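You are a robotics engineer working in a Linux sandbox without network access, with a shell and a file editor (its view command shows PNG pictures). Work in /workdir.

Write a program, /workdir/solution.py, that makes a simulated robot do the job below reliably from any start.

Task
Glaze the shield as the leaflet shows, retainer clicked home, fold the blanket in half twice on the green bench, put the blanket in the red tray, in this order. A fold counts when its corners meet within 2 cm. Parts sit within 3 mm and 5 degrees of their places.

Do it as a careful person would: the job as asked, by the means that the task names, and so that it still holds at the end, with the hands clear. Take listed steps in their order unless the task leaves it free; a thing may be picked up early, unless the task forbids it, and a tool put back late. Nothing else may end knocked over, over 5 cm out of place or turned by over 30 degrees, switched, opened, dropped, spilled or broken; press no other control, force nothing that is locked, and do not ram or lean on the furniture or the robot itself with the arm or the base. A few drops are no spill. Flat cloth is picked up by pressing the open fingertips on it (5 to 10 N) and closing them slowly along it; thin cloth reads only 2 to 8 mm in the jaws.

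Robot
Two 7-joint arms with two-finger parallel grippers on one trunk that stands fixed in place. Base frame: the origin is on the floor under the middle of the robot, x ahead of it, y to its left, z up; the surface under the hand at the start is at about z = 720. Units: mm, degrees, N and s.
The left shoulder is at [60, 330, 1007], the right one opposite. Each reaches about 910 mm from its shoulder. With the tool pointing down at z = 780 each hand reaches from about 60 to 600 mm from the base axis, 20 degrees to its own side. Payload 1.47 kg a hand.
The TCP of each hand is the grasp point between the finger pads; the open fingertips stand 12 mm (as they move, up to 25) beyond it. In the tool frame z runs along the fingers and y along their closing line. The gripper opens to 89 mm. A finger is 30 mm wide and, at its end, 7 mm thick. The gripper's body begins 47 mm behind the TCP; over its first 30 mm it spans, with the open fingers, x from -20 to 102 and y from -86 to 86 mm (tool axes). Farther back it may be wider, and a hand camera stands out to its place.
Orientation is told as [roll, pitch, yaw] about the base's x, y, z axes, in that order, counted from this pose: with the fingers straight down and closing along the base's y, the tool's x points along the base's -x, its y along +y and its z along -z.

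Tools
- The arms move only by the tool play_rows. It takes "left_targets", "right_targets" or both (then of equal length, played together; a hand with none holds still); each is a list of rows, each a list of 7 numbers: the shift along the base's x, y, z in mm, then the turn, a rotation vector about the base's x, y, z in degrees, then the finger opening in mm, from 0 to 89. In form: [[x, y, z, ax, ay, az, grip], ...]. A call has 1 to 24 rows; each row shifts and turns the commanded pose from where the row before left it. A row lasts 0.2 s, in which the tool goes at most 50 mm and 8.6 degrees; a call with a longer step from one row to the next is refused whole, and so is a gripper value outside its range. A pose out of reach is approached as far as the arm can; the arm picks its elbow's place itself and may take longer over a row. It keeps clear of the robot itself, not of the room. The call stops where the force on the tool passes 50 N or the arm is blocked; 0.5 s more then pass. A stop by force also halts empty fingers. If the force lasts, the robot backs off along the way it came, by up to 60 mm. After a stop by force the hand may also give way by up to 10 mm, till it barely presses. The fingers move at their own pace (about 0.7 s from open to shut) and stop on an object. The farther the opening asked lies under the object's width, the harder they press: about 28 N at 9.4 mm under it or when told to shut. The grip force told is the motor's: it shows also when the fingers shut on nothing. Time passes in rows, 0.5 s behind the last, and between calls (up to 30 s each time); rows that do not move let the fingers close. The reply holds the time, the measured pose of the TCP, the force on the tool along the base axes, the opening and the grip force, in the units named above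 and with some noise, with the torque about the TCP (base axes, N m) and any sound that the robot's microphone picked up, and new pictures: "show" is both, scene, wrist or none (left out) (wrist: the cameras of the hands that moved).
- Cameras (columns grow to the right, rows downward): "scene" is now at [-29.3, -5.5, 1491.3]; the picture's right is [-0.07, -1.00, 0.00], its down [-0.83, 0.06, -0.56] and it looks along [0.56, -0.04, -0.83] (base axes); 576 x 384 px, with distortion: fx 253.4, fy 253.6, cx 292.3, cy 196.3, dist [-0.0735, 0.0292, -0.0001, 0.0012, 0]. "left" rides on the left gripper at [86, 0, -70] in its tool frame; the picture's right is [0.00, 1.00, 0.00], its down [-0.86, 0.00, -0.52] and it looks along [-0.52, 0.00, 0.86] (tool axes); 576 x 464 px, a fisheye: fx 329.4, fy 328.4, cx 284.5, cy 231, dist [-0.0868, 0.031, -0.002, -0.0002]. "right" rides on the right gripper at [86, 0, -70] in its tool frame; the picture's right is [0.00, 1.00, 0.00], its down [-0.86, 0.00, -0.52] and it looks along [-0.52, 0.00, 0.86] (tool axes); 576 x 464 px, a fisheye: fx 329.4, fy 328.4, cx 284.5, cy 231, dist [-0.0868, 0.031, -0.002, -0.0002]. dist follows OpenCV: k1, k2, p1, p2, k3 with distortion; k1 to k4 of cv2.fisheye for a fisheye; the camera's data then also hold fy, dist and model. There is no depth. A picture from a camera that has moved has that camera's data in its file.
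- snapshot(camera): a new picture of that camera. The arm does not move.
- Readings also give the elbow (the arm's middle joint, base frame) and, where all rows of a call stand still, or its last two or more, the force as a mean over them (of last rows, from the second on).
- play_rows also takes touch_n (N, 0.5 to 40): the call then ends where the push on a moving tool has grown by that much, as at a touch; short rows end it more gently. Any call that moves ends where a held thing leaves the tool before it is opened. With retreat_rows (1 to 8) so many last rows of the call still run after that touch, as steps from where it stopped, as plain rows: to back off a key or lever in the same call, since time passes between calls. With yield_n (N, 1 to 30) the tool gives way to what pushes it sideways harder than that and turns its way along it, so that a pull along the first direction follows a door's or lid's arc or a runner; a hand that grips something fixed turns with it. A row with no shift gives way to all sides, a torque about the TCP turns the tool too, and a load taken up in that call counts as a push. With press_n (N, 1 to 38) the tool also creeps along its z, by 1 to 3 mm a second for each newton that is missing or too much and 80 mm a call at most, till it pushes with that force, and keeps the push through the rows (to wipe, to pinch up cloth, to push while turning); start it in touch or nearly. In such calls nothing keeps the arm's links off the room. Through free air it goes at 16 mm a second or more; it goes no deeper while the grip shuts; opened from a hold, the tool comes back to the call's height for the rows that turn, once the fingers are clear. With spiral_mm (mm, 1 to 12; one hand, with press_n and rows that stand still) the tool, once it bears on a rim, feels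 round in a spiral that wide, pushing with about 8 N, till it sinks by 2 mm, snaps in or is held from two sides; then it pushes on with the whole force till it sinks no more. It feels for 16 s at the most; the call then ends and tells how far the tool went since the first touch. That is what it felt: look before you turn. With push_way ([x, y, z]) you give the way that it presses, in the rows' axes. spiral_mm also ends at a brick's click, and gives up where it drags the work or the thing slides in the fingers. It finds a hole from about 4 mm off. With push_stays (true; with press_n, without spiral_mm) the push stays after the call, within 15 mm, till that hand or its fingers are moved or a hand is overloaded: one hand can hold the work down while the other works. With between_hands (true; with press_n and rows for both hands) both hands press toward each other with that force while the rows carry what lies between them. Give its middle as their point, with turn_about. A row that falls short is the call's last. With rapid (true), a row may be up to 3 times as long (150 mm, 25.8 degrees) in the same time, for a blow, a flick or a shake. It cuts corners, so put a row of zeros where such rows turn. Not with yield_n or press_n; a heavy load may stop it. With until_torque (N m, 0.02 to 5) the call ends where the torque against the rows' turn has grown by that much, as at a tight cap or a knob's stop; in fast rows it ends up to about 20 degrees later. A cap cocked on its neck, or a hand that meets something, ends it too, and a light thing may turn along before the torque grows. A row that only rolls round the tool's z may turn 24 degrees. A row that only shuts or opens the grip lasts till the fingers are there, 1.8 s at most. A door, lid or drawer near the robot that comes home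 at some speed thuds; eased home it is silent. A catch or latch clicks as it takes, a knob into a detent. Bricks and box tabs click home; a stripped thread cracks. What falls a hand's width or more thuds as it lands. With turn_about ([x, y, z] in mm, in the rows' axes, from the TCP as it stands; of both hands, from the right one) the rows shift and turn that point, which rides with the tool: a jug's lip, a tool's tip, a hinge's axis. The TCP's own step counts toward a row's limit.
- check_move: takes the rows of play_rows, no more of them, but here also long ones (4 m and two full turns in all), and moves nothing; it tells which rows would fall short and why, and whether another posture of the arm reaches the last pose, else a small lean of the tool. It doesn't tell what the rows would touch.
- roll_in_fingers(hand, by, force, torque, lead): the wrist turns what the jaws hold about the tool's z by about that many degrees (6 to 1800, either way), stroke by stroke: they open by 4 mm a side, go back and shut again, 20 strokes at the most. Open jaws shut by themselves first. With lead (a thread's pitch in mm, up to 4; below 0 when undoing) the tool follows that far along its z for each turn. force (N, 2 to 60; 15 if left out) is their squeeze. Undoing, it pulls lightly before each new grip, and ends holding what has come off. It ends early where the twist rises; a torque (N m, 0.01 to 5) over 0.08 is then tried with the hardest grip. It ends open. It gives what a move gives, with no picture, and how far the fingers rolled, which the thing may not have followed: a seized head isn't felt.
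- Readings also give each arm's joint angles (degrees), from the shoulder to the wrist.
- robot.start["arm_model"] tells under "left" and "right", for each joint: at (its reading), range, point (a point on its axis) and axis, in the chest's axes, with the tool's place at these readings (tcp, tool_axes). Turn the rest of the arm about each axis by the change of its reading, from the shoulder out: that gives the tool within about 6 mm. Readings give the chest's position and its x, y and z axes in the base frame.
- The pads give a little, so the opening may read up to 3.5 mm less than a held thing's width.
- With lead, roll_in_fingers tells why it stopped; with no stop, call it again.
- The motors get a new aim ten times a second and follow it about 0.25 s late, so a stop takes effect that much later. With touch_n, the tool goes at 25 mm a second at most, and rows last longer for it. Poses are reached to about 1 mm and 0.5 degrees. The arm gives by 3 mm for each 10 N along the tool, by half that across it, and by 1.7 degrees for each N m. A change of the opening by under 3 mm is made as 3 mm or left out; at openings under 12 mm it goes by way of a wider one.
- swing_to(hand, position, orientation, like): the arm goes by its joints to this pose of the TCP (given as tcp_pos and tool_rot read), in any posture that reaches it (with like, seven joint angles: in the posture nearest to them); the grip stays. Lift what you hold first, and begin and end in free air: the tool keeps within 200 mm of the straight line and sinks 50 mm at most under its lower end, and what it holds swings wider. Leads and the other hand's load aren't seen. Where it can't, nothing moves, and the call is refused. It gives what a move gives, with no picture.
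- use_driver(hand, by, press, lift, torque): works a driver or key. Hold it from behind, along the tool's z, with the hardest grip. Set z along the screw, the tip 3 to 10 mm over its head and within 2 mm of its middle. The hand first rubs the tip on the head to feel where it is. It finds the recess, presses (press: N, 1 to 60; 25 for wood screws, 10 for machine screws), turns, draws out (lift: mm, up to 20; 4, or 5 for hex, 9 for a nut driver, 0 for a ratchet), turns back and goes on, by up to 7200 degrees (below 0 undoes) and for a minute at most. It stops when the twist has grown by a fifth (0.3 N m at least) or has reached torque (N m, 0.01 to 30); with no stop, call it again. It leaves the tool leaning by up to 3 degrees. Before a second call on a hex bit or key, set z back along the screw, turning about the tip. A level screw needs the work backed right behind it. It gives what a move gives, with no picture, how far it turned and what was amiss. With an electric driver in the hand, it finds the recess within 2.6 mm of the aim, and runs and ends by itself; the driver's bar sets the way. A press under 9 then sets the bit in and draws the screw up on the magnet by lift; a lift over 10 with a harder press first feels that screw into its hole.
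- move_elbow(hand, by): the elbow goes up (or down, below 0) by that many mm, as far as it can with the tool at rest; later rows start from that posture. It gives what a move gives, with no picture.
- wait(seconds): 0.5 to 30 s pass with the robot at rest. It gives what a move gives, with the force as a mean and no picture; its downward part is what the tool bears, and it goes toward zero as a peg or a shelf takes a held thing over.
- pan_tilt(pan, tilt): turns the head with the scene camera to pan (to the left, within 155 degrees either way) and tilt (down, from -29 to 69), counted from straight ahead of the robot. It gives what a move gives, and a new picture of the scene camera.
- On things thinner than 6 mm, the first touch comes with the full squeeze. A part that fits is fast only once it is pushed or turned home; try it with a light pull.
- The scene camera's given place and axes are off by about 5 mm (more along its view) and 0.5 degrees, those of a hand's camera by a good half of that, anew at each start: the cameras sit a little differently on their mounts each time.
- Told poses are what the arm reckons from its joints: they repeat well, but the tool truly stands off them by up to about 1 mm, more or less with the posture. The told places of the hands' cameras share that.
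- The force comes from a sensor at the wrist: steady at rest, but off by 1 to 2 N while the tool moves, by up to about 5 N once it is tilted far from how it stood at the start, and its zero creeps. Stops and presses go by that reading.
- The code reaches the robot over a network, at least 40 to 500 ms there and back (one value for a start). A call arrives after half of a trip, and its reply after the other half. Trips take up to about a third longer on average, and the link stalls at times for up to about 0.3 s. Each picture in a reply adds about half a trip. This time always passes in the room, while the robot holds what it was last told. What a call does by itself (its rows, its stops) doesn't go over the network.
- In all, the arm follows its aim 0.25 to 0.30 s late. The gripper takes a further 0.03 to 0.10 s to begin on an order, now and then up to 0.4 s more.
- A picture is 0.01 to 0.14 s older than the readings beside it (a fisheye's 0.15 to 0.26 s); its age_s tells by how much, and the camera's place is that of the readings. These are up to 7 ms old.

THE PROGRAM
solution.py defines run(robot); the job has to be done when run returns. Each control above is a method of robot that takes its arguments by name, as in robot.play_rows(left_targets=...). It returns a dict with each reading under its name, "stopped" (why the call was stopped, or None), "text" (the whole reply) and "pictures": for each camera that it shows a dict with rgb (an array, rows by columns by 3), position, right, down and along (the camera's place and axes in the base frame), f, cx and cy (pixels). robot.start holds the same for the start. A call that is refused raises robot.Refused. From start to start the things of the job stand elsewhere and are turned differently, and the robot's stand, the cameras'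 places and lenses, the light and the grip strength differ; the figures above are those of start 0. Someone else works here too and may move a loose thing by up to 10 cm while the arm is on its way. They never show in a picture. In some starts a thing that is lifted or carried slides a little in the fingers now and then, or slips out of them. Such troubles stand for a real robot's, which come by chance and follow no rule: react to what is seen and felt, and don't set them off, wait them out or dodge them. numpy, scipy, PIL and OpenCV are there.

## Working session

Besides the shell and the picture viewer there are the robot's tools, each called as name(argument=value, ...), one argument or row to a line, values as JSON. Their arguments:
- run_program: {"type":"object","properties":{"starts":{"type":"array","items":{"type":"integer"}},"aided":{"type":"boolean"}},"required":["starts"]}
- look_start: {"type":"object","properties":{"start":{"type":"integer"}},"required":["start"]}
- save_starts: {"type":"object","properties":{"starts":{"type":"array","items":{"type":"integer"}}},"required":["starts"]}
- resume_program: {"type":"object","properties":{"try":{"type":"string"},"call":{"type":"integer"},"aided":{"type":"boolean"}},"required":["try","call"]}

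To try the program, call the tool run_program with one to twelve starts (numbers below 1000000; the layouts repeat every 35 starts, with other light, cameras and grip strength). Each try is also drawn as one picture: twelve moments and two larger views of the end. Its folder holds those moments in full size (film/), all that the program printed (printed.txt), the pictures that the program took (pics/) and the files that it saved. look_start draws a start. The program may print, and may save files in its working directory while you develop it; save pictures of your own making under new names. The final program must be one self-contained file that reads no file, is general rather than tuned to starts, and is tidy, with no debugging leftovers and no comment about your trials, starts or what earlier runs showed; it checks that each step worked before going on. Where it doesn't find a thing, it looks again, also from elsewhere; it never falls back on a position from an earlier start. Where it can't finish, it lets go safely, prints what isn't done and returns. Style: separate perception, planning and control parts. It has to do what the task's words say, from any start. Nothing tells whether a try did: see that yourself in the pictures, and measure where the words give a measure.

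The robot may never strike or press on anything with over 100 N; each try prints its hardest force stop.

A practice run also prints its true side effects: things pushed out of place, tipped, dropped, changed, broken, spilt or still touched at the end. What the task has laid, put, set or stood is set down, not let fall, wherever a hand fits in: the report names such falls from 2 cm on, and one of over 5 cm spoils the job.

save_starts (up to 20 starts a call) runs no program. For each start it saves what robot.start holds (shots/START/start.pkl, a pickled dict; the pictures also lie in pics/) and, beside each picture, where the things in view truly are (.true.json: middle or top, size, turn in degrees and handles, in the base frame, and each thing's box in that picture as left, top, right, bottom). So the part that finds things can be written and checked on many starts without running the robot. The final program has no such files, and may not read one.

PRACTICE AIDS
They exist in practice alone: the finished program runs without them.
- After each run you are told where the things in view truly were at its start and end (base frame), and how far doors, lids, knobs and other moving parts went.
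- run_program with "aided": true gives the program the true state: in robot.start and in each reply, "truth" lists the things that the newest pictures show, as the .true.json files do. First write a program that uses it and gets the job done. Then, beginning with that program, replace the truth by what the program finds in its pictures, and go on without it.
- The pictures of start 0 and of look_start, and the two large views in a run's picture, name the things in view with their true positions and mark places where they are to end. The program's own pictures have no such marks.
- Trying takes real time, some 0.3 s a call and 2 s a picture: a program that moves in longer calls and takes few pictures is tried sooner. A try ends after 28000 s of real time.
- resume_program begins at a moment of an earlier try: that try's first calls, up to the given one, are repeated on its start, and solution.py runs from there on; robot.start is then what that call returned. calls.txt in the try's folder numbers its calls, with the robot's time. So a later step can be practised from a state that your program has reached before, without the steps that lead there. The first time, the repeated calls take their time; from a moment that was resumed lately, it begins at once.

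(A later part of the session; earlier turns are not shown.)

```bash
cd /workdir; cat src/e_parts.py src/d_outline.py
```

```text
PART_SIZE = {"cover": (108, 50, 2), "filter": (108, 50, 3), "retainer": (108, 50, 13), "pocket": (115, 57, 0)}
RIM_Z = BENCH_Z + 24.0
POCKET_DEPTH = 11.0
NOTCH = 20.0

# Each pattern is a list of rectangular bands: inner and outer distance from the part's edge, and weight.
PATTERNS = {"cover": [(-25, -1, 1.0), (2, 9, -1.0)],
            "filter": [(-25, -1, 1.0), (2, 9, -1.0)],
            "retainer": [(-7, 0, 1.0), (-25, -12, -0.5), (5, 12, -0.5)],
            "pocket": [(-3.5, 0, 1.0), (2, 10, -1.0)]}


def ramp(value, low, high):
    return np.clip((value - low) / (high - low), 0, 1)


def bench_colour(view):
    green = colour_classes(view.rgb)["bench"]
    return np.median(view.rgb[green], 0) if green.mean() > 0.03 else None


def likeness(rgb, kind, bench):
    """How much each pixel looks like this kind of part, from 0 to 1."""
    r, g, b = np.moveaxis((cv2.GaussianBlur(rgb, (0, 0), 0.7) + 2) / (bench + 2), -1, 0)
    if kind == "cover":
        like = ramp(b, 0.68, 0.88) * ramp(b / g, 1.0, 1.1) * ramp(r / b, 1.5, 1.25)
    elif kind == "filter":
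        like = ramp(g / r, 1.12, 1.35) * ramp(g, 0.12, 0.2) * ramp(g / b, 0.85, 1.0)
    elif kind == "retainer":
        like = ramp(g / b, 1.15, 1.5) * ramp(g * g / (b * r), 0.9, 1.08) * ramp(r / g, 1.0, 1.2) * ramp(r, 0.3, 0.5)
    else:
        like = ramp(g, 0.45, 1.0)
    return like.astype(np.float32)


def match(views, kind, bench, grid, z, yaws):
    """How well the kind's pattern fits at each cell of the grid, and at which yaw."""
    seen = np.mean([view.top(grid, z, likeness(view.rgb, kind, bench)) for view in views], 0).astype(np.float32)
    half = np.array(PART_SIZE[kind][:2]) / 2
    cells = Grid((0, 0), np.hypot(*(half + 12)), grid.step, heading(grid.axes[0])).xy
    scores = []
    for yaw in yaws:
        beyond = (np.abs(cells @ np.array([towards(yaw), towards(yaw + 90)]).T) - half).max(-1)
        kernel = 0
        for inner, outer, weight in PATTERNS[kind]:
            band = ramp(np.minimum(beyond - inner, outer - beyond), -grid.step / 2, grid.step / 2)
            kernel = kernel + weight * band / band.sum()
        scores.append(cv2.filter2D(seen, -1, kernel.astype(np.float32), borderType=cv2.BORDER_REPLICATE))
    return np.max(scores, 0), np.asarray(yaws)[np.argmax(scores, 0)]


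def candidates(views, kind, bench, grid, heights, yaws=range(0, 180, 5), least=0.35):
    """Level boxes where the kind's pattern fits, the best first."""
    found = []
    for z in heights:
        score, yaw = match(views, kind, bench, grid, z, yaws)
        peaks = (score == ndimage.maximum_filter(score, int(40 / grid.step))) & (score > least)
        found += [(score[cell], Box.level(at(grid.place(cell), z), yaw[cell], PART_SIZE[kind]))
                  for cell in zip(*np.nonzero(peaks))]
    kept = []
    for score, box in sorted(found, key=lambda pair: -pair[0]):
        if all(np.linalg.norm((box.centre - other.centre)[:2]) > 35 for _, other in kept):
            kept.append((score, box))
    return kept


def edge_marks(box, kind, eye):
    """Points on the edges that bound the box as seen from `eye`, in its own axes, with their outward ways."""
    half, eye = box.size / 2, box.local(eye)
    points, ways = [], []
    for axis, sign in itertools.product((0, 1), (-1, 1)):
        for along in np.linspace(4 - half[1 - axis], half[1 - axis] - 4, (14, 26)[axis]):
            if kind != "pocket" or axis == 0 or abs(along) > NOTCH + 3:
                point = np.array([along, along, -half[2] if sign * eye[axis] > half[axis] else half[2]])
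                point[axis] = sign * half[axis]
                points.append(point)
                ways.append(sign * np.eye(3)[axis])
    return np.array(points), np.array(ways)


def find_edges(view, like, box, kind, scope):
    """Where the picture shows each mark's edge, looking `scope` mm to both sides of it."""
    marks, ways = edge_marks(box, kind, view.origin)
    pixels = view.project(box.point(marks))
    tangents = view.project(box.point(marks + np.cross([0, 0, 1], ways))) - pixels
    normals = tangents[:, ::-1] * [1, -1] / np.linalg.norm(tangents, axis=1, keepdims=True)
    scale = np.sum((view.project(box.point(marks + ways)) - pixels) * normals, 1, keepdims=True)
    normals, steps = normals * np.sign(scale), np.arange(-30, 30.1, 0.25)
    lines = (pixels[:, None] + normals[:, None] * steps[:, None]).astype(np.float32)

    def slope(image, blur):
        profile = np.mean([cv2.remap(image, *np.moveaxis(lines + (k * tangents[:, None]).astype(np.float32), -1, 0),
                                     cv2.INTER_LINEAR, borderMode=cv2.BORDER_REPLICATE) for k in (-1.2, 0, 1.2)], 0)
        return ndimage.gaussian_filter1d(profile, 4 * blur, axis=1, order=1) * 10 * blur

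    drop = -slope(like, 1.2)
    if kind == "filter" and scope < 5:
        clarity = np.linalg.norm(slope(np.log(view.rgb + 8), 0.7), axis=-1)
        strength = clarity * (0.5 + 0.5 * ramp(drop, 0.02, 0.1))
    else:
        clarity = drop
        strength = np.linalg.norm(slope(view.rgb, 0.6), axis=-1) * ramp(drop, 0.02, 0.1) if scope <= 1 else drop
    nearness = np.maximum(1 - (steps / np.maximum(scope * np.abs(scale), 1.5)) ** 2, 0)
    best = np.argmax(strength * nearness ** 0.15, 1)
    height, width = like.shape
    good = (clarity[np.arange(len(best)), best] > 0.12) & np.all((pixels > 4) & (pixels < (width - 4, height - 4)), 1)
    return marks, normals, pixels + normals * steps[best, None], good


def fit_box(views, kind, bench, box, slack, mount_slack=None, usable=None, scopes=(7, 4, 2, 1)):
    """Fits a box, and the camera's mount if asked, to the edges in the views.

    `slack` tells how far each of the six changes is expected to go. Returns the box, the change of the
    mount and the share of the marks that lie on an edge."""
    slack = np.r_[slack, np.zeros(6) if mount_slack is None else mount_slack, 0.4]
    free, change = slack > 0, np.zeros(13)
    likes = [likeness(view.rgb, kind, bench) for view in views]

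    def misses(values, edges):
        change[free] = values
        moved, mount, bloom = box.changed(change[:6]), change[6:12], change[12]
        return [np.sum((view.remounted(mount).project(moved.point(marks)) - seen) * normals, 1) + bloom
                for view, (marks, normals, seen, _) in zip(views, edges)]

    for scope in scopes:
        edges = [find_edges(view.remounted(change[6:12]), like, box.changed(change[:6]), kind, scope)
                 for view, like in zip(views, likes)]
        marks, good = (np.concatenate([edge[k] for edge in edges]) for k in (0, 3))
        wanted = np.ones(len(marks), bool) if usable is None else usable(marks)
        noise = 0.35 * scope

        def cost(values):
            off = np.concatenate(misses(values, edges))[good & wanted] / noise
            return np.r_[np.sign(off) * np.sqrt(np.log1p(off ** 2)), 2 * values / slack[free]]

        change[free] = optimize.least_squares(cost, change[free].copy(), max_nfev=25).x
    on_edge = good & (np.abs(np.concatenate(misses(change[free].copy(), edges))) < 1.0)
    return box.changed(change[:6]), change[6:12], float(on_edge[wanted].mean())


def locate_part(views, kind, bench, guess):
    """The part's pose near a guess, however it is tilted, and the share of its edges that were seen."""
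    heights = guess.centre[2] + np.arange(-12, 25, 6)
    starts = candidates(views, kind, bench, Grid(guess.centre, 110, 1.5), heights[heights > BENCH_Z], least=0.2)
    starts.sort(key=lambda pair: np.linalg.norm((pair[1].centre - guess.centre)[:2]) - 100 * pair[0])
    best, most = None, 0.0
    for (_, start), (roll, pitch) in itertools.product(starts[:2], itertools.product((0, -20, 20), (0, -15, 15))):
        box, _, share = fit_box(views, kind, bench, start.changed([0, 0, 0, roll, pitch, 0]), [15, 15, 15, 20, 15, 15],
                                scopes=(10, 6, 4, 3, 2, 1))
        if share > most + 0.03 and box.centre[2] > BENCH_Z - 3 and box.tilt < 60:
            best, most = box, share
        if most > 0.88:
            break
    return best, most


def locate_held(view, kind, bench, guess):
    """The part between the fingers, which may have slid or tipped in them."""
    best, most = guess, 0.0
    for shift, pitch in itertools.product((0, -10, 10), (0, -12, 12)):
        box, _, share = fit_box([view], kind, bench, guess.changed([shift, 0, 0, 0, pitch, 0]), [6, 0.5, 3, 2, 4, 0.4],
                                usable=lambda marks: (marks[:, 0] < -20) | (marks[:, 0] > 53))
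        if share > most + 0.08:
            best, most = box, share
        if most > 0.8:
            break
    return best, most


Vertex = namedtuple("Vertex", "xy inward angle blunt runs index")
Grip = namedtuple("Grip", "xy inward corner")
Patch = namedtuple("Patch", "centre axis size fill")


class Layout(namedtuple("Layout", "front left right tray")):
    """The bench's front edge, the bounds of the free strip of bench, and where the tray stands."""

    @property
    def middle(self):
        return (self.left + self.right) / 2

    def place(self, depth, aside=0.0):
        return np.array([self.front + depth, self.middle + aside])


def opened(mask, radius):
    return cv2.morphologyEx(mask.astype(np.uint8), cv2.MORPH_OPEN, disc(radius)) > 0


def enclose(grid, mask):
    """The smallest rectangle round a mask: its middle, its longer axis, its measures and how full it is."""
    centre, size, angle = cv2.minAreaRect(grid.xy[mask].astype(np.float32))
    size = np.array(size) + grid.step
    return Patch(np.array(centre), towards(angle + 90 * (size[1] > size[0])), np.sort(size)[::-1],
                 mask.sum() * grid.step ** 2 / size.prod())


def find_tray(view, z):
    grid = Grid(view.origin[:2] + (150, 0), (400, 700), 3.0)
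    red = largest_blob(opened(colour_classes(view.top(grid, z))["red"], 1))
    return grid, red if red.sum() * grid.step ** 2 > 9000 else None


def find_layout(view):
    grid, tray = find_tray(view, BENCH_Z)
    classes = colour_classes(view.top(grid, BENCH_Z))
    bench = opened(classes["bench"], 2)
    columns = np.flatnonzero(bench.sum(0) > 30)
    first = bench.argmax(0)[columns]
    shown = view.top(grid, BENCH_Z).max(-1)[np.maximum(first - 6, 0), columns] > 12
    if tray is None or shown.sum() < 40:
        return None
    front, right = np.percentile(grid.xy[first[shown], 0, 0], 30), np.percentile(grid.xy[tray][:, 1], 99.5)
    near = (grid.xy[..., 0] > front + 15) & (grid.xy[..., 0] < front + 420) & (grid.xy[..., 1] > right + 200)
    blanket = ndimage.binary_dilation(largest_blob(opened(classes["cloth"], 1)), disc(5))
    others = grid.xy[opened(classes["cloth"] | classes["mat"], 1) & near & ~blanket][:, 1]
    left = np.percentile(others, 1) if len(others) > 60 else right + 465
    return Layout(front, np.clip(left, right + 380, right + 520), right, enclose(grid, tray).centre)


class Outline:
    """The blanket's outline on the bench, with its corners and straight edges."""

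    SPACING = 2.0

    def __init__(self, view, grid, layout, z=BENCH_Z + 2):
        self.grid, self.top = grid, view.top(grid, z)
        classes = colour_classes(self.top)
        x, y = np.moveaxis(grid.xy, -1, 0)
        lens_stand = (y > layout.left) & (x < layout.front + 150)
        self.mask = ndimage.binary_fill_holes(largest_blob(opened(classes["cloth"] & ~lens_stand, 2.0 / grid.step)))
        self.area = self.mask.sum() * grid.step ** 2
        self.rim, self.seen, self.vertices = np.zeros((0, 2)), np.zeros(0, bool), []
        if self.area > 300:
            self.centre = grid.xy[self.mask].mean(0)
            self._trace(classes["bench"] | classes["red"] | classes["mat"] | (x < layout.front))
            self._find_vertices()

    def _trace(self, ground):
        contours = cv2.findContours(self.mask.astype(np.uint8), cv2.RETR_EXTERNAL, cv2.CHAIN_APPROX_NONE)[0]
        rim = ndimage.gaussian_filter1d(self.grid.place(max(contours, key=len)[:, 0, ::-1]), 1.0, axis=0, mode="wrap")
        if cv2.contourArea(rim.astype(np.float32), oriented=True) < 0:
            rim = rim[::-1]
        closed = np.vstack([rim, rim[:1]])
        length = np.r_[0, np.cumsum(np.linalg.norm(np.diff(closed, axis=0), axis=1))]
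        marks = np.arange(0, length[-1], self.SPACING)
        self.rim = np.column_stack([np.interp(marks, length, closed[:, k]) for k in (0, 1)])
        gap = ndimage.distance_transform_edt(~ndimage.binary_opening(ground)) * self.grid.step
        self.seen = ndimage.map_coordinates(gap, self.grid.cell(self.rim).T, order=1) < 9

    def stretch(self, index, first, last):
        """Rim points from `first` to `last` mm beyond the rim point `index`."""
        steps = np.linspace(first, last, int(abs(last - first) / self.SPACING) + 1) / self.SPACING
        return self.rim[(index + np.round(steps).astype(int)) % len(self.rim)]

    def run(self, index, way, slack=7.0):
        """How far the rim goes on straight from a rim point."""
        points = self.stretch(index, 0, way * min(420, len(self.rim) * self.SPACING / 2)) - self.rim[index]
        for count in range(8, len(points), 2):
            bow = np.abs(points[:count] @ across(unit(points[count]))).max()
            if bow > slack or not self.seen[(index + way * count) % len(self.rim)]:
                break
        return float(np.linalg.norm(points[min(count, len(points) - 1) - 2]))

    def _find_vertices(self):
        back, ahead = (np.roll(self.rim, way * 11, 0) - self.rim for way in (1, -1))
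        bend = wrap(np.degrees(np.arctan2(ahead[:, 1], ahead[:, 0]) - np.arctan2(-back[:, 1], -back[:, 0])))
        peaks = (bend == ndimage.maximum_filter1d(bend, 25, mode="wrap")) & (bend > 28)
        for index in np.flatnonzero(peaks & (ndimage.uniform_filter1d(self.seen * 1.0, 17, mode="wrap") > 0.8)):
            lines = [fit_line(self.stretch(index, way * 8, way * 44)) for way in (-1, 1)]
            angle = (heading(lines[0][1]) - heading(lines[1][1])) % 360
            meet = cross_lines(*lines) if 30 < angle < 150 else self.rim[index]
            blunt = float(np.linalg.norm(meet - self.rim[index]))
            self.vertices.append(Vertex(meet if blunt < 5 else self.rim[index],
                                        towards(heading(lines[1][1]) + angle / 2), angle, blunt,
                                        (self.run(index, -1), self.run(index, 1)), index))

    @property
    def corners(self):
        return [v for v in self.vertices if 68 < v.angle < 112 and v.blunt < 9]

    @property
    def patch(self):
        return enclose(self.grid, self.mask)

    def edge_grip(self, index):
        middle, way = fit_line(self.stretch(index, -26, 26))
        return Grip(middle, across(way), False)

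    def grip_near(self, grip, scope=50.0):
        """The same place on the rim as this outline shows it, or None."""
        if grip.corner:
            near = [v for v in self.vertices
                    if np.linalg.norm(v.xy - grip.xy) < scope and v.inward @ grip.inward > 0.6 and v.angle < 150]
            if near:
                best = min(near, key=lambda v: np.linalg.norm(v.xy - grip.xy) + 0.5 * v.angle)
                return Grip(best.xy, best.inward, True)
        for index in np.argsort(np.linalg.norm(self.rim - grip.xy, axis=1)):
            if np.linalg.norm(self.rim[index] - grip.xy) > scope:
                break
            if self.seen[index] and self.edge_grip(index).inward @ grip.inward > 0.5:
                return self.edge_grip(index)
        return None

    def between(self, a, b):
        """The rim from vertex a to vertex b, going round to the left."""
        return self.stretch(a.index, 0, (b.index - a.index) % len(self.rim) * self.SPACING)


def fit_line(points):
    """A point of the best line, and its direction from the first point to the last."""
    middle = points.mean(0)
    way = np.linalg.svd(points - middle, full_matrices=False)[2][0]
    return middle, way if way @ (points[-1] - points[0]) >= 0 else -way


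def cross_lines(first, second):
    (p, u), (q, v) = first, second
    return p + u * ((q - p) @ across(v)) / (u @ across(v))
```

```bash
cd /workdir; cat src/f_reach.py src/g_glplan.py src/g_clplan.py src/h_hands.py
```

```text
# ---------------------------------------------------------------- planning

def shoulder(hand):
    return np.array([60.0, 330.0 * SIDE[hand], 1007.0])


def bearing(hand, p):
    return heading(np.asarray(p[:2]) - shoulder(hand)[:2])


def within_reach(hand, pose):
    """Whether the wrist stays near enough to the shoulder to leave the elbow some bend."""
    way = pose.axes[:, 2]
    out = pose.p - 247 * way - shoulder(hand)
    return np.hypot(out @ way, np.linalg.norm(np.cross(out, way)) - 76) < 636


def tip_reach(opening):
    """How far the fingertips stand beyond the TCP."""
    return float(np.interp(opening, [0, 15, 30, 50, 70, 89], [24.3, 24.8, 24.7, 22.6, 18.6, 12.0]))


def reaching(hand, tips, yaw, lean=(0.0, 0.0), way=None, opening=0.0):
    """The pose with the fingertips at this place, leaning along `way` as much more as the arm's reach asks."""
    way = towards(bearing(hand, tips)) if way is None else way
    for extra in range(0, 62, 2):
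        pose = Pose(tips, yaw, np.array(lean) + extra * way)
        pose = pose.shifted(*(-tip_reach(opening) * pose.axes[:, 2]))
        if within_reach(hand, pose):
            break
    return pose


def middle_yaw(hand, p):
    """The yaw at which the last joint stands in the middle of its range."""
    return bearing(hand, p) + 180 * SIDE[hand]


def workable_yaw(hand, p, yaw, near, period=180.0, room=155.0):
    """Of the yaws that grip alike, the nearest one that the last joint can reach."""
    middle = middle_yaw(hand, p)
    options = middle + wrap(yaw - middle, period) + period * np.arange(-2, 3)
    return float(min(options, key=lambda v: abs(v - near) + 100 * max(0, abs(v - middle) - room)))


def looking_at(hand, target, height, yaw, aside=0.0, slant=0.4):
    """The pose, `height` above a point, from which the hand's camera sees it well clear of the fingers."""
    place = target[:2] + towards(yaw) * (86 - slant * (height + 70)) + towards(yaw + 90) * aside
    return reaching(hand, at(place, target[2] + height - tip_reach(0)), yaw)


PLAY = 0.5
GRIP_WIDTH = 50.0
FINGER_HALF = 15.0


def grasp_shifts(part, pocket):
    """Places along the part to grip it, first those where the fingertips pass the pocket's walls."""
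    half = pocket.size[:2] / 2 - 1.5
    wall = [(x, side * half[1], 0) for x in np.arange(-half[0], half[0], 1.0) for side in (-1, 1) if abs(x) > NOTCH]
    wall += [(side * half[0], y, 0) for y in np.arange(-half[1], half[1], 1.0) for side in (-1, 1)]
    wall = part.local(pocket.point(wall))

    def merit(shift):
        gaps = np.maximum.reduce([np.abs(wall[:, 0] - shift) - FINGER_HALF, np.abs(np.abs(wall[:, 1]) - 31) - 7.5,
                                  -4 - wall[:, 2]])
        return min(gaps.min(), 2.5) - 0.03 * abs(shift)

    shifts = []
    for shift in sorted(range(-40, 41, 2), key=merit, reverse=True):
        if all(abs(shift - other) > 20 for other in shifts):
            shifts.append(shift)
    return shifts


def grasp_pose(hand, part, shift, follow=0.0):
    """The fingers astride the part's long edges, `shift` from its middle, in line with its slope.

    `follow` is the share of the part's sideways tilt that the tool takes on."""
    pitch, roll = np.clip(np.degrees(np.arcsin(part.axes[2, :2])), -25, 25)
    uphill_back = part.yaw + 180 * (pitch > 0)
    middle = middle_yaw(hand, part.centre)
    yaw = workable_yaw(hand, part.centre, part.yaw, middle + wrap(uphill_back - middle) * (abs(pitch) > 8))
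    lean = towards(part.yaw) * pitch * (abs(pitch) > 2) + towards(part.yaw + 90) * roll * follow
    pose = Pose(part.point([shift, 0, 0]), yaw, lean)
    sink = max((part.point([shift, side, -part.size[2] / 2]) - pose.p) @ pose.axes[:, 2] for side in (-25, 25))
    sink += -5.0 if part.size[2] > 8 else 2.0
    return pose.shifted(*(pose.axes[:, 2] * (sink - tip_reach(GRIP_WIDTH))))


def in_tool(pose, part):
    """The part in the tool's axes, its long axis pointing away from the camera."""
    part = part.facing(pose.yaw)
    return Box((part.centre - pose.p) @ pose.axes, pose.axes.T @ part.axes, part.size)


def in_room(pose, held):
    return Box(pose.p + pose.axes @ held.centre, pose.axes @ held.axes, held.size)


def tool_for(held, centre, axes, near_yaw):
    """The tool's pose that puts the held part there."""
    tool_axes = axes @ held.axes.T
    return Pose.of(centre - tool_axes @ held.centre, tool_axes, near_yaw)


def overhang(held):
    """How far the fingertips stand out under the held part."""
    return max(tip_reach(GRIP_WIDTH) - held.point([0, side, -held.size[2] / 2])[2] for side in (-25, 25))


def held_squarely(held):
    """Whether the fingers would pass through the pocket's notches and bring the part down to its seat."""
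    slant = np.degrees(np.arccos(min(abs(held.axes[2, 2]), 1)))
    return abs(held.centre[0]) < 3.0 and slant < 5 and overhang(held) < 4.3


def insertion_path(pocket, held, floor, yaw):
    """One corner dips into the pocket and slides into the pocket's corner; then the part is levelled and sunk."""
    corner = held.size / 2 * (-1, 1, -1)

    def tool(inset, height, pitch, roll):
        axes = pocket.axes @ turn([-roll, -pitch, 0])
        place = pocket.point([corner[0] - PLAY + inset, corner[1] + PLAY - inset, height])
        return tool_for(held, place - axes @ corner, axes, yaw)

    return [tool(2.0, 5, 2.5, 5), tool(2.0, -3, 2.5, 5), tool(-0.6, -3, 2.5, 5), tool(-0.8, -3, 0, 5),
            tool(-1.0, -3, 0, 0), tool(-0.6, floor - 3, 0, 0)]


BLANKET = 360.0
PINCH_DEPTH = 32.0
PINCH_OPENING = 45.0
HELD_INSIDE = 28.0
HANG_YAWS = {"left": 90.0, "right": -90.0}
FREE_DEPTH = 430.0


def pinch_pose(hand, grip, yaw, depth=PINCH_DEPTH, opening=PINCH_OPENING):
    """The open fingertips on the cloth. Far out the tool leans, but only about its closing line."""
    place = grip.xy + depth * grip.inward
    way = across(grip.inward) * np.sign(across(grip.inward) @ towards(bearing(hand, place)))
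    pose = reaching(hand, at(place, BENCH_Z), yaw, way=way, opening=opening)
    lean = np.linalg.norm(pose.lean)
    return pose.shifted(*(way * min(2 * lean, 10)), FINGER_HALF * np.sin(np.radians(lean)))


def grip_cost(hand, grip, layout):
    """How awkward this grip is for this hand."""
    pose = pinch_pose(hand, grip, heading(grip.inward) + 90)
    outer = grip.xy + (PINCH_DEPTH - 55) * grip.inward
    crowded = max(0, layout.right - outer[1]) * (outer[0] > layout.tray[0] - 160) + max(0, grip.xy[1] - layout.left)
    off_bench = max(0, layout.front + 2 - grip.xy[0]) + max(0, pose.p[0] + 70 - layout.front - FREE_DEPTH)
    lean = np.linalg.norm(pose.lean)
    return 4 * lean + 1000 * (lean > 30) + 6 * crowded + 10 * off_bench


def pinch_yaw(hand, grip, near):
    return workable_yaw(hand, grip.xy, heading(grip.inward) + 90, near, room=165)


def choose_edge(outline, layout):
    """The grips at both corners of the near edge, if that lies whole, straight and smooth."""
    for a, b in itertools.permutations(outline.corners, 2):
        line, rim = b.xy - a.xy, outline.between(a, b) - a.xy
        if (abs(np.linalg.norm(line) - BLANKET) < 20 and abs(wrap(heading(line) + 90)) < 30
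                and np.abs(rim @ across(unit(line))).max() < 16 and min(a.runs[0], b.runs[1]) > 60):
            grips = {"left": Grip(a.xy, a.inward, True), "right": Grip(b.xy, b.inward, True)}
            if max(grip_cost(hand, grips[hand], layout) for hand in HANDS) < 150:
                return grips
    return None


def choose_neighbour(hand, outline, layout, other):
    """The trailing corner that shares an edge with the corner in the other hand."""
    options = [(0.2 * min(sum(v.runs), 400) - abs(v.angle - 90) - 3 * v.blunt - 0.3 * (v.xy[0] - layout.front)
                - grip_cost(hand, Grip(v.xy, v.inward, True), layout), Grip(v.xy, v.inward, True))
               for v in outline.vertices
               if 170 < np.linalg.norm(v.xy - other[:2]) < BLANKET + 12 and v.xy[0] < other[0] - 90 and v.angle < 130]
    return max(options, key=lambda option: option[0])[1] if options else None


def tip_grips(outline):
    """Places to take a heap by, with their worth: the sharper the better."""
    for vertex in outline.vertices:
        yield 150 - max(vertex.angle, 75) - 2 * min(vertex.blunt, 15), Grip(vertex.xy, vertex.inward, True)
    for index in np.flatnonzero(outline.seen)[::15]:
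        yield -70, outline.edge_grip(index)


def choose_tip(outline, layout, dice):
    options = [(worth + dice() - grip_cost(hand, grip, layout) + 0.05 * SIDE[hand] * (grip.xy - outline.centre)[1],
                hand, grip) for worth, grip in tip_grips(outline) for hand in HANDS]
    return max(options, key=lambda option: option[0])[1:] if options else None


def choose_far_tip(hand, outline, layout, other):
    options = [(0.3 * worth + np.linalg.norm(grip.xy - other[:2]) - grip_cost(hand, grip, layout), grip)
               for worth, grip in tip_grips(outline) if np.linalg.norm(grip.xy - other[:2]) > 200]
    return max(options, key=lambda option: option[0])[1] if options else None


def pair_poses(centre, height, span, yaws, inward=0.0, angle=90.0):
    """Both hands' poses with their fingertips `span` apart and leaning towards each other."""
    return {hand: reaching(hand, at(centre + SIDE[hand] * towards(angle) * span / 2, BENCH_Z + height), yaws[hand],
                           -SIDE[hand] * towards(angle) * inward) for hand in HANDS}


def is_folded(outline, length, slack=22):
    """Whether the outline is that of the blanket folded to this length and half its width."""
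    if outline.area < 300:
        return False
    patch = outline.patch
    return np.abs(patch.size - (length, BLANKET / 2)).max() < slack and patch.fill > 0.86


# ----------------------------------------------------------------- control

class Hands:
    """Moves the arms by absolute poses and keeps the newest readings."""

    def __init__(self, robot):
        self.robot, self.reply = robot, robot.start
        self.grip = {hand: float(np.clip(self.width(hand), 0, 89)) for hand in HANDS}
        self.mounts, self.sounds = {}, []

    def width(self, hand):
        return float(self.reply[hand + "_grip_width"])

    def force(self, hand):
        return np.array(self.reply[hand + "_force"], float)

    def pose(self, hand):
        p = np.array(self.reply[hand + "_tcp_pos"], float)
        axes = Rotation.from_euler("xyz", self.reply[hand + "_tool_rot"], degrees=True).as_matrix() @ TOOL_DOWN
        return Pose.of(p, axes, middle_yaw(hand, p) + SIDE[hand] * self.reply[hand + "_joint angles"][6])

    def play(self, rows, **options):
        self.reply = self.robot.play_rows(**{hand + "_targets": [[float(v) for v in row] for row in rows[hand]]
                                             for hand in rows}, **options)
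        for hand in rows:
            self.grip[hand] = float(rows[hand][-1][6])
        if self.reply.get("heard"):
            self.sounds.append(str(self.reply["heard"]))
        return self.reply["stopped"]

    def follow(self, ways, step=45.0, twist=8.4, grips=None, rest=0, show=None, **options):
        """Takes the hands together through their lists of poses; returns why it stopped, if it did."""
        grips = {**self.grip, **(grips or {})}
        now = {hand: self.pose(hand) for hand in ways}
        rows = {hand: [] for hand in ways}
        for goals in zip(*ways.values()):
            goals = dict(zip(ways, goals))
            count = int(np.ceil(max(max(np.linalg.norm(goals[h].p - now[h].p) / step,
                                        np.hypot(goals[h].yaw - now[h].yaw,
                                                 np.linalg.norm(goals[h].lean - now[h].lean)) / twist,
                                        0.5) for h in ways)))
            while True:
                leg = {h: self._rows(now[h], goals[h], count, grips[h]) for h in ways}
                if max(np.linalg.norm(row[3:6]) for h in ways for row in leg[h]) <= twist + 0.1:
                    break
                count += 1
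            for hand in ways:
                rows[hand] += leg[hand]
            now = goals
        for hand in ways:
            rows[hand] += [[0] * 6 + [grips[hand]]] * rest
        for first in range(0, len(rows[hand]), 24):
            if show and first + 24 >= len(rows[hand]):
                options["show"] = show
            stopped = self.play({h: rows[h][first:first + 24] for h in ways}, **options)
            if stopped:
                return stopped
        return None

    @staticmethod
    def _rows(start, goal, count, grip):
        poses = [start.blend(goal, k / count) for k in range(count + 1)]
        return [[*(b.p - a.p), *Rotation.from_matrix(b.axes @ a.axes.T).as_rotvec(degrees=True), grip]
                for a, b in zip(poses, poses[1:])]

    def go(self, hand, *poses, grip=None, **options):
        return self.follow({hand: poses}, grips=None if grip is None else {hand: grip}, **options)

    def hurry(self, hand, *poses, **options):
        """A quicker move for an empty hand in free air."""
        return self.go(hand, *poses, step=75.0, twist=20.0, rapid=True, **options)

    def swing(self, hand, pose):
        """Goes to a pose with the elbow up and the last joint on the side that the pose's yaw asks for."""
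        like = [-SIDE[hand] * bearing(hand, pose.p), 10, 0, 110, 0, 60,
                SIDE[hand] * (pose.yaw - middle_yaw(hand, pose.p))]
        angles = Rotation.from_matrix(pose.axes @ TOOL_DOWN).as_euler("xyz", degrees=True)
        self.reply = self.robot.swing_to(hand=hand, position=[float(v) for v in pose.p],
                                         orientation=[float(v) for v in angles], like=[float(v) for v in like])

    def travel(self, hand, pose, grip=None, look=False):
        """A long move of an empty hand, which also brings an elbow that has wandered back up."""
        if abs(self.reply[hand + "_joint angles"][2]) > 35:
            try:
                self.swing(hand, pose)
            except self.robot.Refused:
                pass
        return self.look_from(hand, pose, grip=grip) if look else self.hurry(hand, pose, grip=grip)

    def tips(self, hand):
        pose = self.pose(hand)
        return pose.p + tip_reach(self.width(hand)) * pose.axes[:, 2]

    def set_grip(self, grips, rate=100.0, rest=1, **options):
        count = int(np.ceil(max(abs(grips[h] - self.grip[h]) for h in grips) / rate)) or 1
        return self.play({h: [[0] * 6 + [g] for g in [*np.linspace(self.grip[h], grips[h], count + 1)[1:]]
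                              + [grips[h]] * rest] for h in grips}, **options)

    def rest(self, hand, rows=2, **options):
        return self.play({hand: [[0] * 6 + [self.grip[hand]]] * rows}, **options)

    def view(self, hand):
        """The picture of the hand's camera, placed by the tool's pose and the camera's mount."""
        if hand not in self.reply.get("pictures", {}):
            self.rest(hand, show="wrist")
        view, pose = View(self.reply["pictures"][hand]), self.pose(hand)
        offset, axes = self.mounts.setdefault(hand, ((view.origin - pose.p) @ pose.axes, view.axes @ pose.axes))
        view.origin, view.axes = pose.p + pose.axes @ offset, axes @ pose.axes.T
        return view

    def remount(self, hand, change):
        offset, axes = self.mounts[hand]
        self.mounts[hand] = offset + change[:3] @ axes, turn(change[3:]) @ axes

    def look_from(self, hand, *poses, grip=None):
        """Takes an empty hand there and looks."""
        self.hurry(hand, *poses, grip=grip, rest=3, show="wrist")
        return self.view(hand)

    def scene(self):
        return View(self.robot.snapshot(camera="scene")["pictures"]["scene"])
```

```bash
cd /workdir; cat src/i_glaze.py
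```

```text
class Glazier:
    """Fills the shield's pocket with the left hand. Heights in the pocket are counted from its rim."""

    HAND = "left"
    ORDER = ("cover", "filter", "cover", "retainer")
    CARRY_Z = BENCH_Z + 82

    def __init__(self, hands):
        self.hands, self.bench, self.pocket = hands, None, None
        self.rim_z = RIM_Z

    def glaze(self):
        self.find_pocket()
        self.calibrate_camera()
        self.calibrate_fingers()
        floor = -POCKET_DEPTH
        for kind in self.ORDER:
            floor = self.fit_part(kind, floor)

    def fit_part(self, kind, floor):
        """Brings one part to its seat, from wherever it lies or falls; returns the new height of the stack."""
        stand, hint, in_the_way = None, None, False
        for attempt in range(12):
            part = self.find_part(kind, hint, in_the_way)
            stand = part if stand is None else stand
            held = self.pick(part, attempt)
            hint = part.centre if held is None else self.deliver(kind, held, floor, stand)
            note("ATTEMPT", kind, attempt, held is not None, hint)
            in_the_way = False
            if np.linalg.norm(self.pocket.local(hint)[:2]) < 100:
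                if hint is not self.pocket.centre:
                    self.check_pocket()
                rise = self.feel_stack() - floor
                note("RISE", kind, rise)
                if kind == "retainer":
                    seated = abs(rise - PART_SIZE[kind][2]) < 2.3 and (self.clicked() or self.press_home())
                else:
                    seated = abs(rise - PART_SIZE[kind][2]) < 1.0
                self.rise()
                if seated:
                    return floor + rise
                in_the_way = rise > 1.0
        raise Trouble(f"the {kind} would not go into the shield")

    def holding(self):
        return 43 < self.hands.width(self.HAND) < 54 and self.hands.grip[self.HAND] < 43

    def clicked(self):
        return any(word in sound for sound in self.hands.sounds for word in ("snap", "click"))

    def pocket_yaw(self):
        yaw = workable_yaw(self.HAND, self.pocket.centre, self.pocket.yaw, 90)
        self.pocket = self.pocket.facing(yaw)
        return yaw

    def look_at(self, target, height, yaw=180.0, aside=0.0):
        pose = looking_at(self.HAND, at(target, BENCH_Z), height, yaw, aside)
        if self.holding():
            self.hands.go(self.HAND, pose, rest=3, show="wrist")
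            return self.hands.view(self.HAND)
        return self.hands.look_from(self.HAND, pose, grip=max(self.hands.grip[self.HAND], 60))

    def measure_pocket(self, guess):
        yaw = workable_yaw(self.HAND, guess.centre, guess.yaw, 90)
        view = self.look_at(guess.centre, 110, yaw, 80 * self.holding())
        box, _, share = fit_box([view], "pocket", self.bench, guess, [12, 12, 3 * (self.pocket is None), 0, 0, 5])
        note("pocket", box.centre, box.yaw, share)
        return Box.level(at(box.centre, self.rim_z), box.yaw, box.size).facing(yaw), share

    def find_pocket(self):
        places = [(520, 330), (620, 150), (620, 480), (500, -50)]
        for place in places if self.pocket is None else [self.pocket.centre] + places:
            view = self.look_at(place, 380 if self.pocket is None else 200, aside=80 * self.holding())
            self.bench = bench_colour(view) if self.bench is None else self.bench
            if self.bench is None:
                continue
            for _, box in candidates([view], "pocket", self.bench, Grid(view.origin, 400, 2.0), [self.rim_z],
                                     least=0.25)[:2]:
                if within_reach(self.HAND, Pose(box.centre, 0)):
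                    box, share = self.measure_pocket(box)
                    if share > (0.7 if self.pocket is None else 0.45):
                        self.pocket = box
                        return
        raise Trouble("the shield's pocket was not found")

    def check_pocket(self):
        """Makes sure that the pocket, which a part may partly hide, is still in its place."""
        box, share = self.measure_pocket(self.pocket)
        if share > 0.7:
            self.pocket = box
        elif share < 0.25:
            self.find_pocket()

    def calibrate_camera(self):
        """Looks at the pocket from several sides to learn how the camera sits on its mount."""
        for _ in range(3):
            yaw = self.pocket_yaw()
            views = [self.look_at(self.pocket.centre, *where)
                     for where in ((130, yaw, 60), (110, yaw + 90), (100, yaw + 180), (80, yaw))]
            pocket, mount, share = fit_box(views, "pocket", self.bench, self.pocket, [10, 10, 0, 0, 0, 5],
                                           [3, 3, 3, 0.4, 0.4, 0.4])
            note("calibrated", pocket.centre, pocket.yaw, mount, share)
            if share > 0.85:
                self.hands.remount(self.HAND, mount)
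                self.pocket = pocket
                return
            self.find_pocket()
        raise Trouble("the pocket could not be measured")

    def calibrate_fingers(self):
        """Feels the empty pocket's ledge, so that the camera and the fingertips count heights alike."""
        for _ in range(3):
            error = self.feel_stack() + POCKET_DEPTH
            self.rise()
            note("fingers", error)
            if abs(error) < 4.5:
                self.rim_z += error
                self.pocket = self.pocket._replace(centre=at(self.pocket.centre, self.rim_z))
                self.hands.remount(self.HAND, np.r_[self.hands.mounts[self.HAND][1] @ (0, 0, -error), 0, 0, 0])
                return
            self.find_pocket()
        raise Trouble("the pocket's ledge could not be felt")

    def feel_stack(self):
        """Sets the fingertips on the margins of what lies in the pocket and returns its height."""
        hands, hand = self.hands, self.HAND
        rim = Pose(self.pocket.centre, self.pocket_yaw()).shifted(dz=tip_reach(40))
        above = hands.pose(hand).p[2] - rim.p[2]
        hands.go(hand, rim.shifted(dz=np.clip(above, 4, 22) if above < 15 else 22), step=25)
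        hands.set_grip({hand: 40}, rest=0)
        hands.go(hand, rim.shifted(dz=-POCKET_DEPTH - 6), step=3, touch_n=3, rest=2)
        pose = hands.pose(hand)
        note("felt", pose.p - rim.p, hands.width(hand), hands.force(hand))
        return pose.p[2] - tip_reach(hands.width(hand)) - self.rim_z

    def find_part(self, kind, hint, on_pocket):
        """Looks where the part was last, then all round the shield, and measures it from close by."""
        middle = self.pocket.centre[:2]
        places = [(middle + shift, height) for shift, height in
                  (((-110, -110), 290), ((-110, 60), 240), ((-60, -300), 290), ((60, -100), 330), ((-120, -30), 170))]
        if hint is not None:
            places = [(hint, 190), (hint, 130)] + places
        for place, height in places:
            view = self.look_at(place, height)
            found = candidates([view], kind, self.bench, Grid(place, 1.1 * height + 40, 2.0),
                               BENCH_Z + np.array([4, 14, 26]), least=0.4 if hint is None else 0.25)
            found = [(score, box) for score, box in found[:8] if self.may_lie(box, on_pocket, 10)]
            if hint is not None:
                found.sort(key=lambda pair: np.linalg.norm((pair[1].centre - hint)[:2]) - 200 * pair[0])
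            note("candidates", kind, [(round(float(s), 2), b.centre.round().tolist()) for s, b in found[:4]])
            for _, box in found[:3]:
                part = self.measure_part(kind, box)
                if part is not None and self.may_lie(part, on_pocket, 0):
                    return part
        raise Trouble(f"no {kind} was found")

    def may_lie(self, box, on_pocket, doubt):
        """Whether a part can lie there, given whether the fingers felt one in the pocket's way."""
        off = np.linalg.norm(self.pocket.local(box.centre)[:2])
        reachable = np.linalg.norm(box.centre[:2] - shoulder(self.HAND)[:2]) > 200
        return off < 85 + doubt if on_pocket else off > 15 - doubt and reachable

    def measure_part(self, kind, box):
        yaw = workable_yaw(self.HAND, box.centre, box.yaw, 180)
        views = [self.look_at(box.centre, box.centre[2] - BENCH_Z + 105, yaw, aside) for aside in (-35, 35)]
        part, share = locate_part(views, kind, self.bench, box)
        note("measured", kind, None if part is None else (part.centre, round(part.yaw, 1), round(part.tilt, 1)), share)
        return part if share > 0.6 else None

    def pick(self, part, attempt):
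        """Grips the part by its long edges and lifts it; returns how it lies in the hand."""
        hands, hand = self.hands, self.HAND
        shifts = grasp_shifts(part, self.pocket)
        for shift in np.roll(shifts, -(attempt // 2) * (attempt % 2)):
            pose = grasp_pose(hand, part, shift)
            back = -pose.axes[:, 2]
            hands.go(hand, pose.shifted(*(45 * back)), pose.shifted(*(12 * back)), grip=60, step=25, rest=1)
            touched = hands.go(hand, pose, step=2.5, touch_n=3, rest=1)
            short = (hands.pose(hand).p - pose.p) @ back
            if short < 1.5 + part.size[2] / 2:
                hands.set_grip({hand: 38}, rate=6, **({"press_n": 8} if touched else {}))
                note("grip", shift, bool(touched), short, hands.width(hand), hands.force(hand), hands.pose(hand).p - pose.p)
                held = in_tool(hands.pose(hand), part)
                if self.holding():
                    self.rise()
                    return held._replace(centre=held.centre * (1, 0, 1))
                self.let_go()
                return None
            note("touched early", shift, short)
            hands.go(hand, pose.shifted(*(45 * back)), step=25)
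        self.rise()
        return None

    def rise(self):
        pose = self.hands.pose(self.HAND)
        self.hands.go(self.HAND, pose.with_z(max(pose.p[2] + 20, self.CARRY_Z)), step=25)

    def let_go(self):
        self.hands.set_grip({self.HAND: 58}, rate=10)
        self.rise()

    def deliver(self, kind, held, floor, stand):
        """Takes a held part into the pocket, or back to its stand; returns where it left the hand."""
        for _ in range(3):
            held = self.carry(kind, held)
            if not self.holding():
                return self.hands.pose(self.HAND).p
            if not held_squarely(held):
                break
            if self.insert(kind, held, floor):
                self.hands.set_grip({self.HAND: 58}, rate=10)
                pose = self.hands.pose(self.HAND)
                self.pocket = self.pocket._replace(centre=at(in_room(pose, held).centre, self.rim_z))
                self.hands.go(self.HAND, pose.with_z(self.rim_z + tip_reach(40) + 4 + 10 * (kind == "retainer")))
                return self.pocket.centre
            self.rise()
        return self.put_back(held, stand) if self.holding() else self.hands.pose(self.HAND).p

    def carry(self, kind, held):
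        """Brings the part over the pocket and measures both."""
        for _ in range(3):
            yaw = self.pocket_yaw()
            if self.holding():
                self.hands.go(self.HAND, Pose(at(self.pocket.point([36, 0, 0]), self.CARRY_Z), yaw),
                              step=35, rest=3, show="wrist")
            if not self.holding():
                break
            view, pose = self.hands.view(self.HAND), self.hands.pose(self.HAND)
            part, share = locate_held(view, kind, self.bench, in_room(pose, held))
            held = in_tool(pose, part) if share > 0.5 else held
            pocket, _, seen = fit_box([view], "pocket", self.bench, self.pocket, [6, 6, 0, 0, 0, 2],
                                      usable=lambda marks: marks[:, 0] < -NOTCH)
            note("carry", held.centre, Rotation.from_matrix(TOOL_DOWN @ held.axes).as_rotvec(degrees=True), share,
                 "over", overhang(held), "pocket", pocket.centre - self.pocket.centre, pocket.yaw, seen)
            if seen > 0.7:
                self.pocket = pocket
            if seen > 0.7 or not held_squarely(held):
                break
            self.find_pocket()
        return held

    def insert(self, kind, held, floor):
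        """Lowers the held part into the pocket; tells whether it came down between the walls."""
        hands, hand = self.hands, self.HAND
        path = insertion_path(self.pocket, held, floor, hands.pose(hand).yaw)
        hands.go(hand, path[0].shifted(dz=10), path[0], step=20, rest=1)
        if not self.holding():
            return False
        stopped = hands.go(hand, *path[1:], step=1.4, twist=1.1, touch_n=6)
        bottom = self.pocket.local(in_room(hands.pose(hand), held).point([0, 0, -held.size[2] / 2]))
        note("inserted", stopped and stopped[:60], "gap", bottom[2] - floor, bottom, hands.force(hand))
        if not self.holding() or bottom[2] > min(floor + max(overhang(held), 1.0) + 2.5, -1.0):
            return False
        if kind == "retainer":
            self.press_home()
        return True

    def press_home(self):
        self.hands.rest(self.HAND, 14, press_n=35)
        note("press", self.hands.force(self.HAND), self.hands.sounds)
        return self.clicked()

    def put_back(self, held, stand):
        """Sets the held part down level where it came from, to be gripped anew."""
        hands, hand = self.hands, self.HAND
        yaw = workable_yaw(hand, stand.centre, stand.yaw, 180)
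        pose = tool_for(held, stand.centre, turn([0, 0, yaw]), yaw)
        for goal, options in ((pose.with_z(self.CARRY_Z), dict(step=30)), (pose.shifted(dz=15), dict(step=30)),
                              (pose.shifted(dz=-15), dict(step=2.5, touch_n=3))):
            if self.holding():
                hands.go(hand, goal, **options)
        place = hands.pose(hand).p
        self.let_go()
        return place
```

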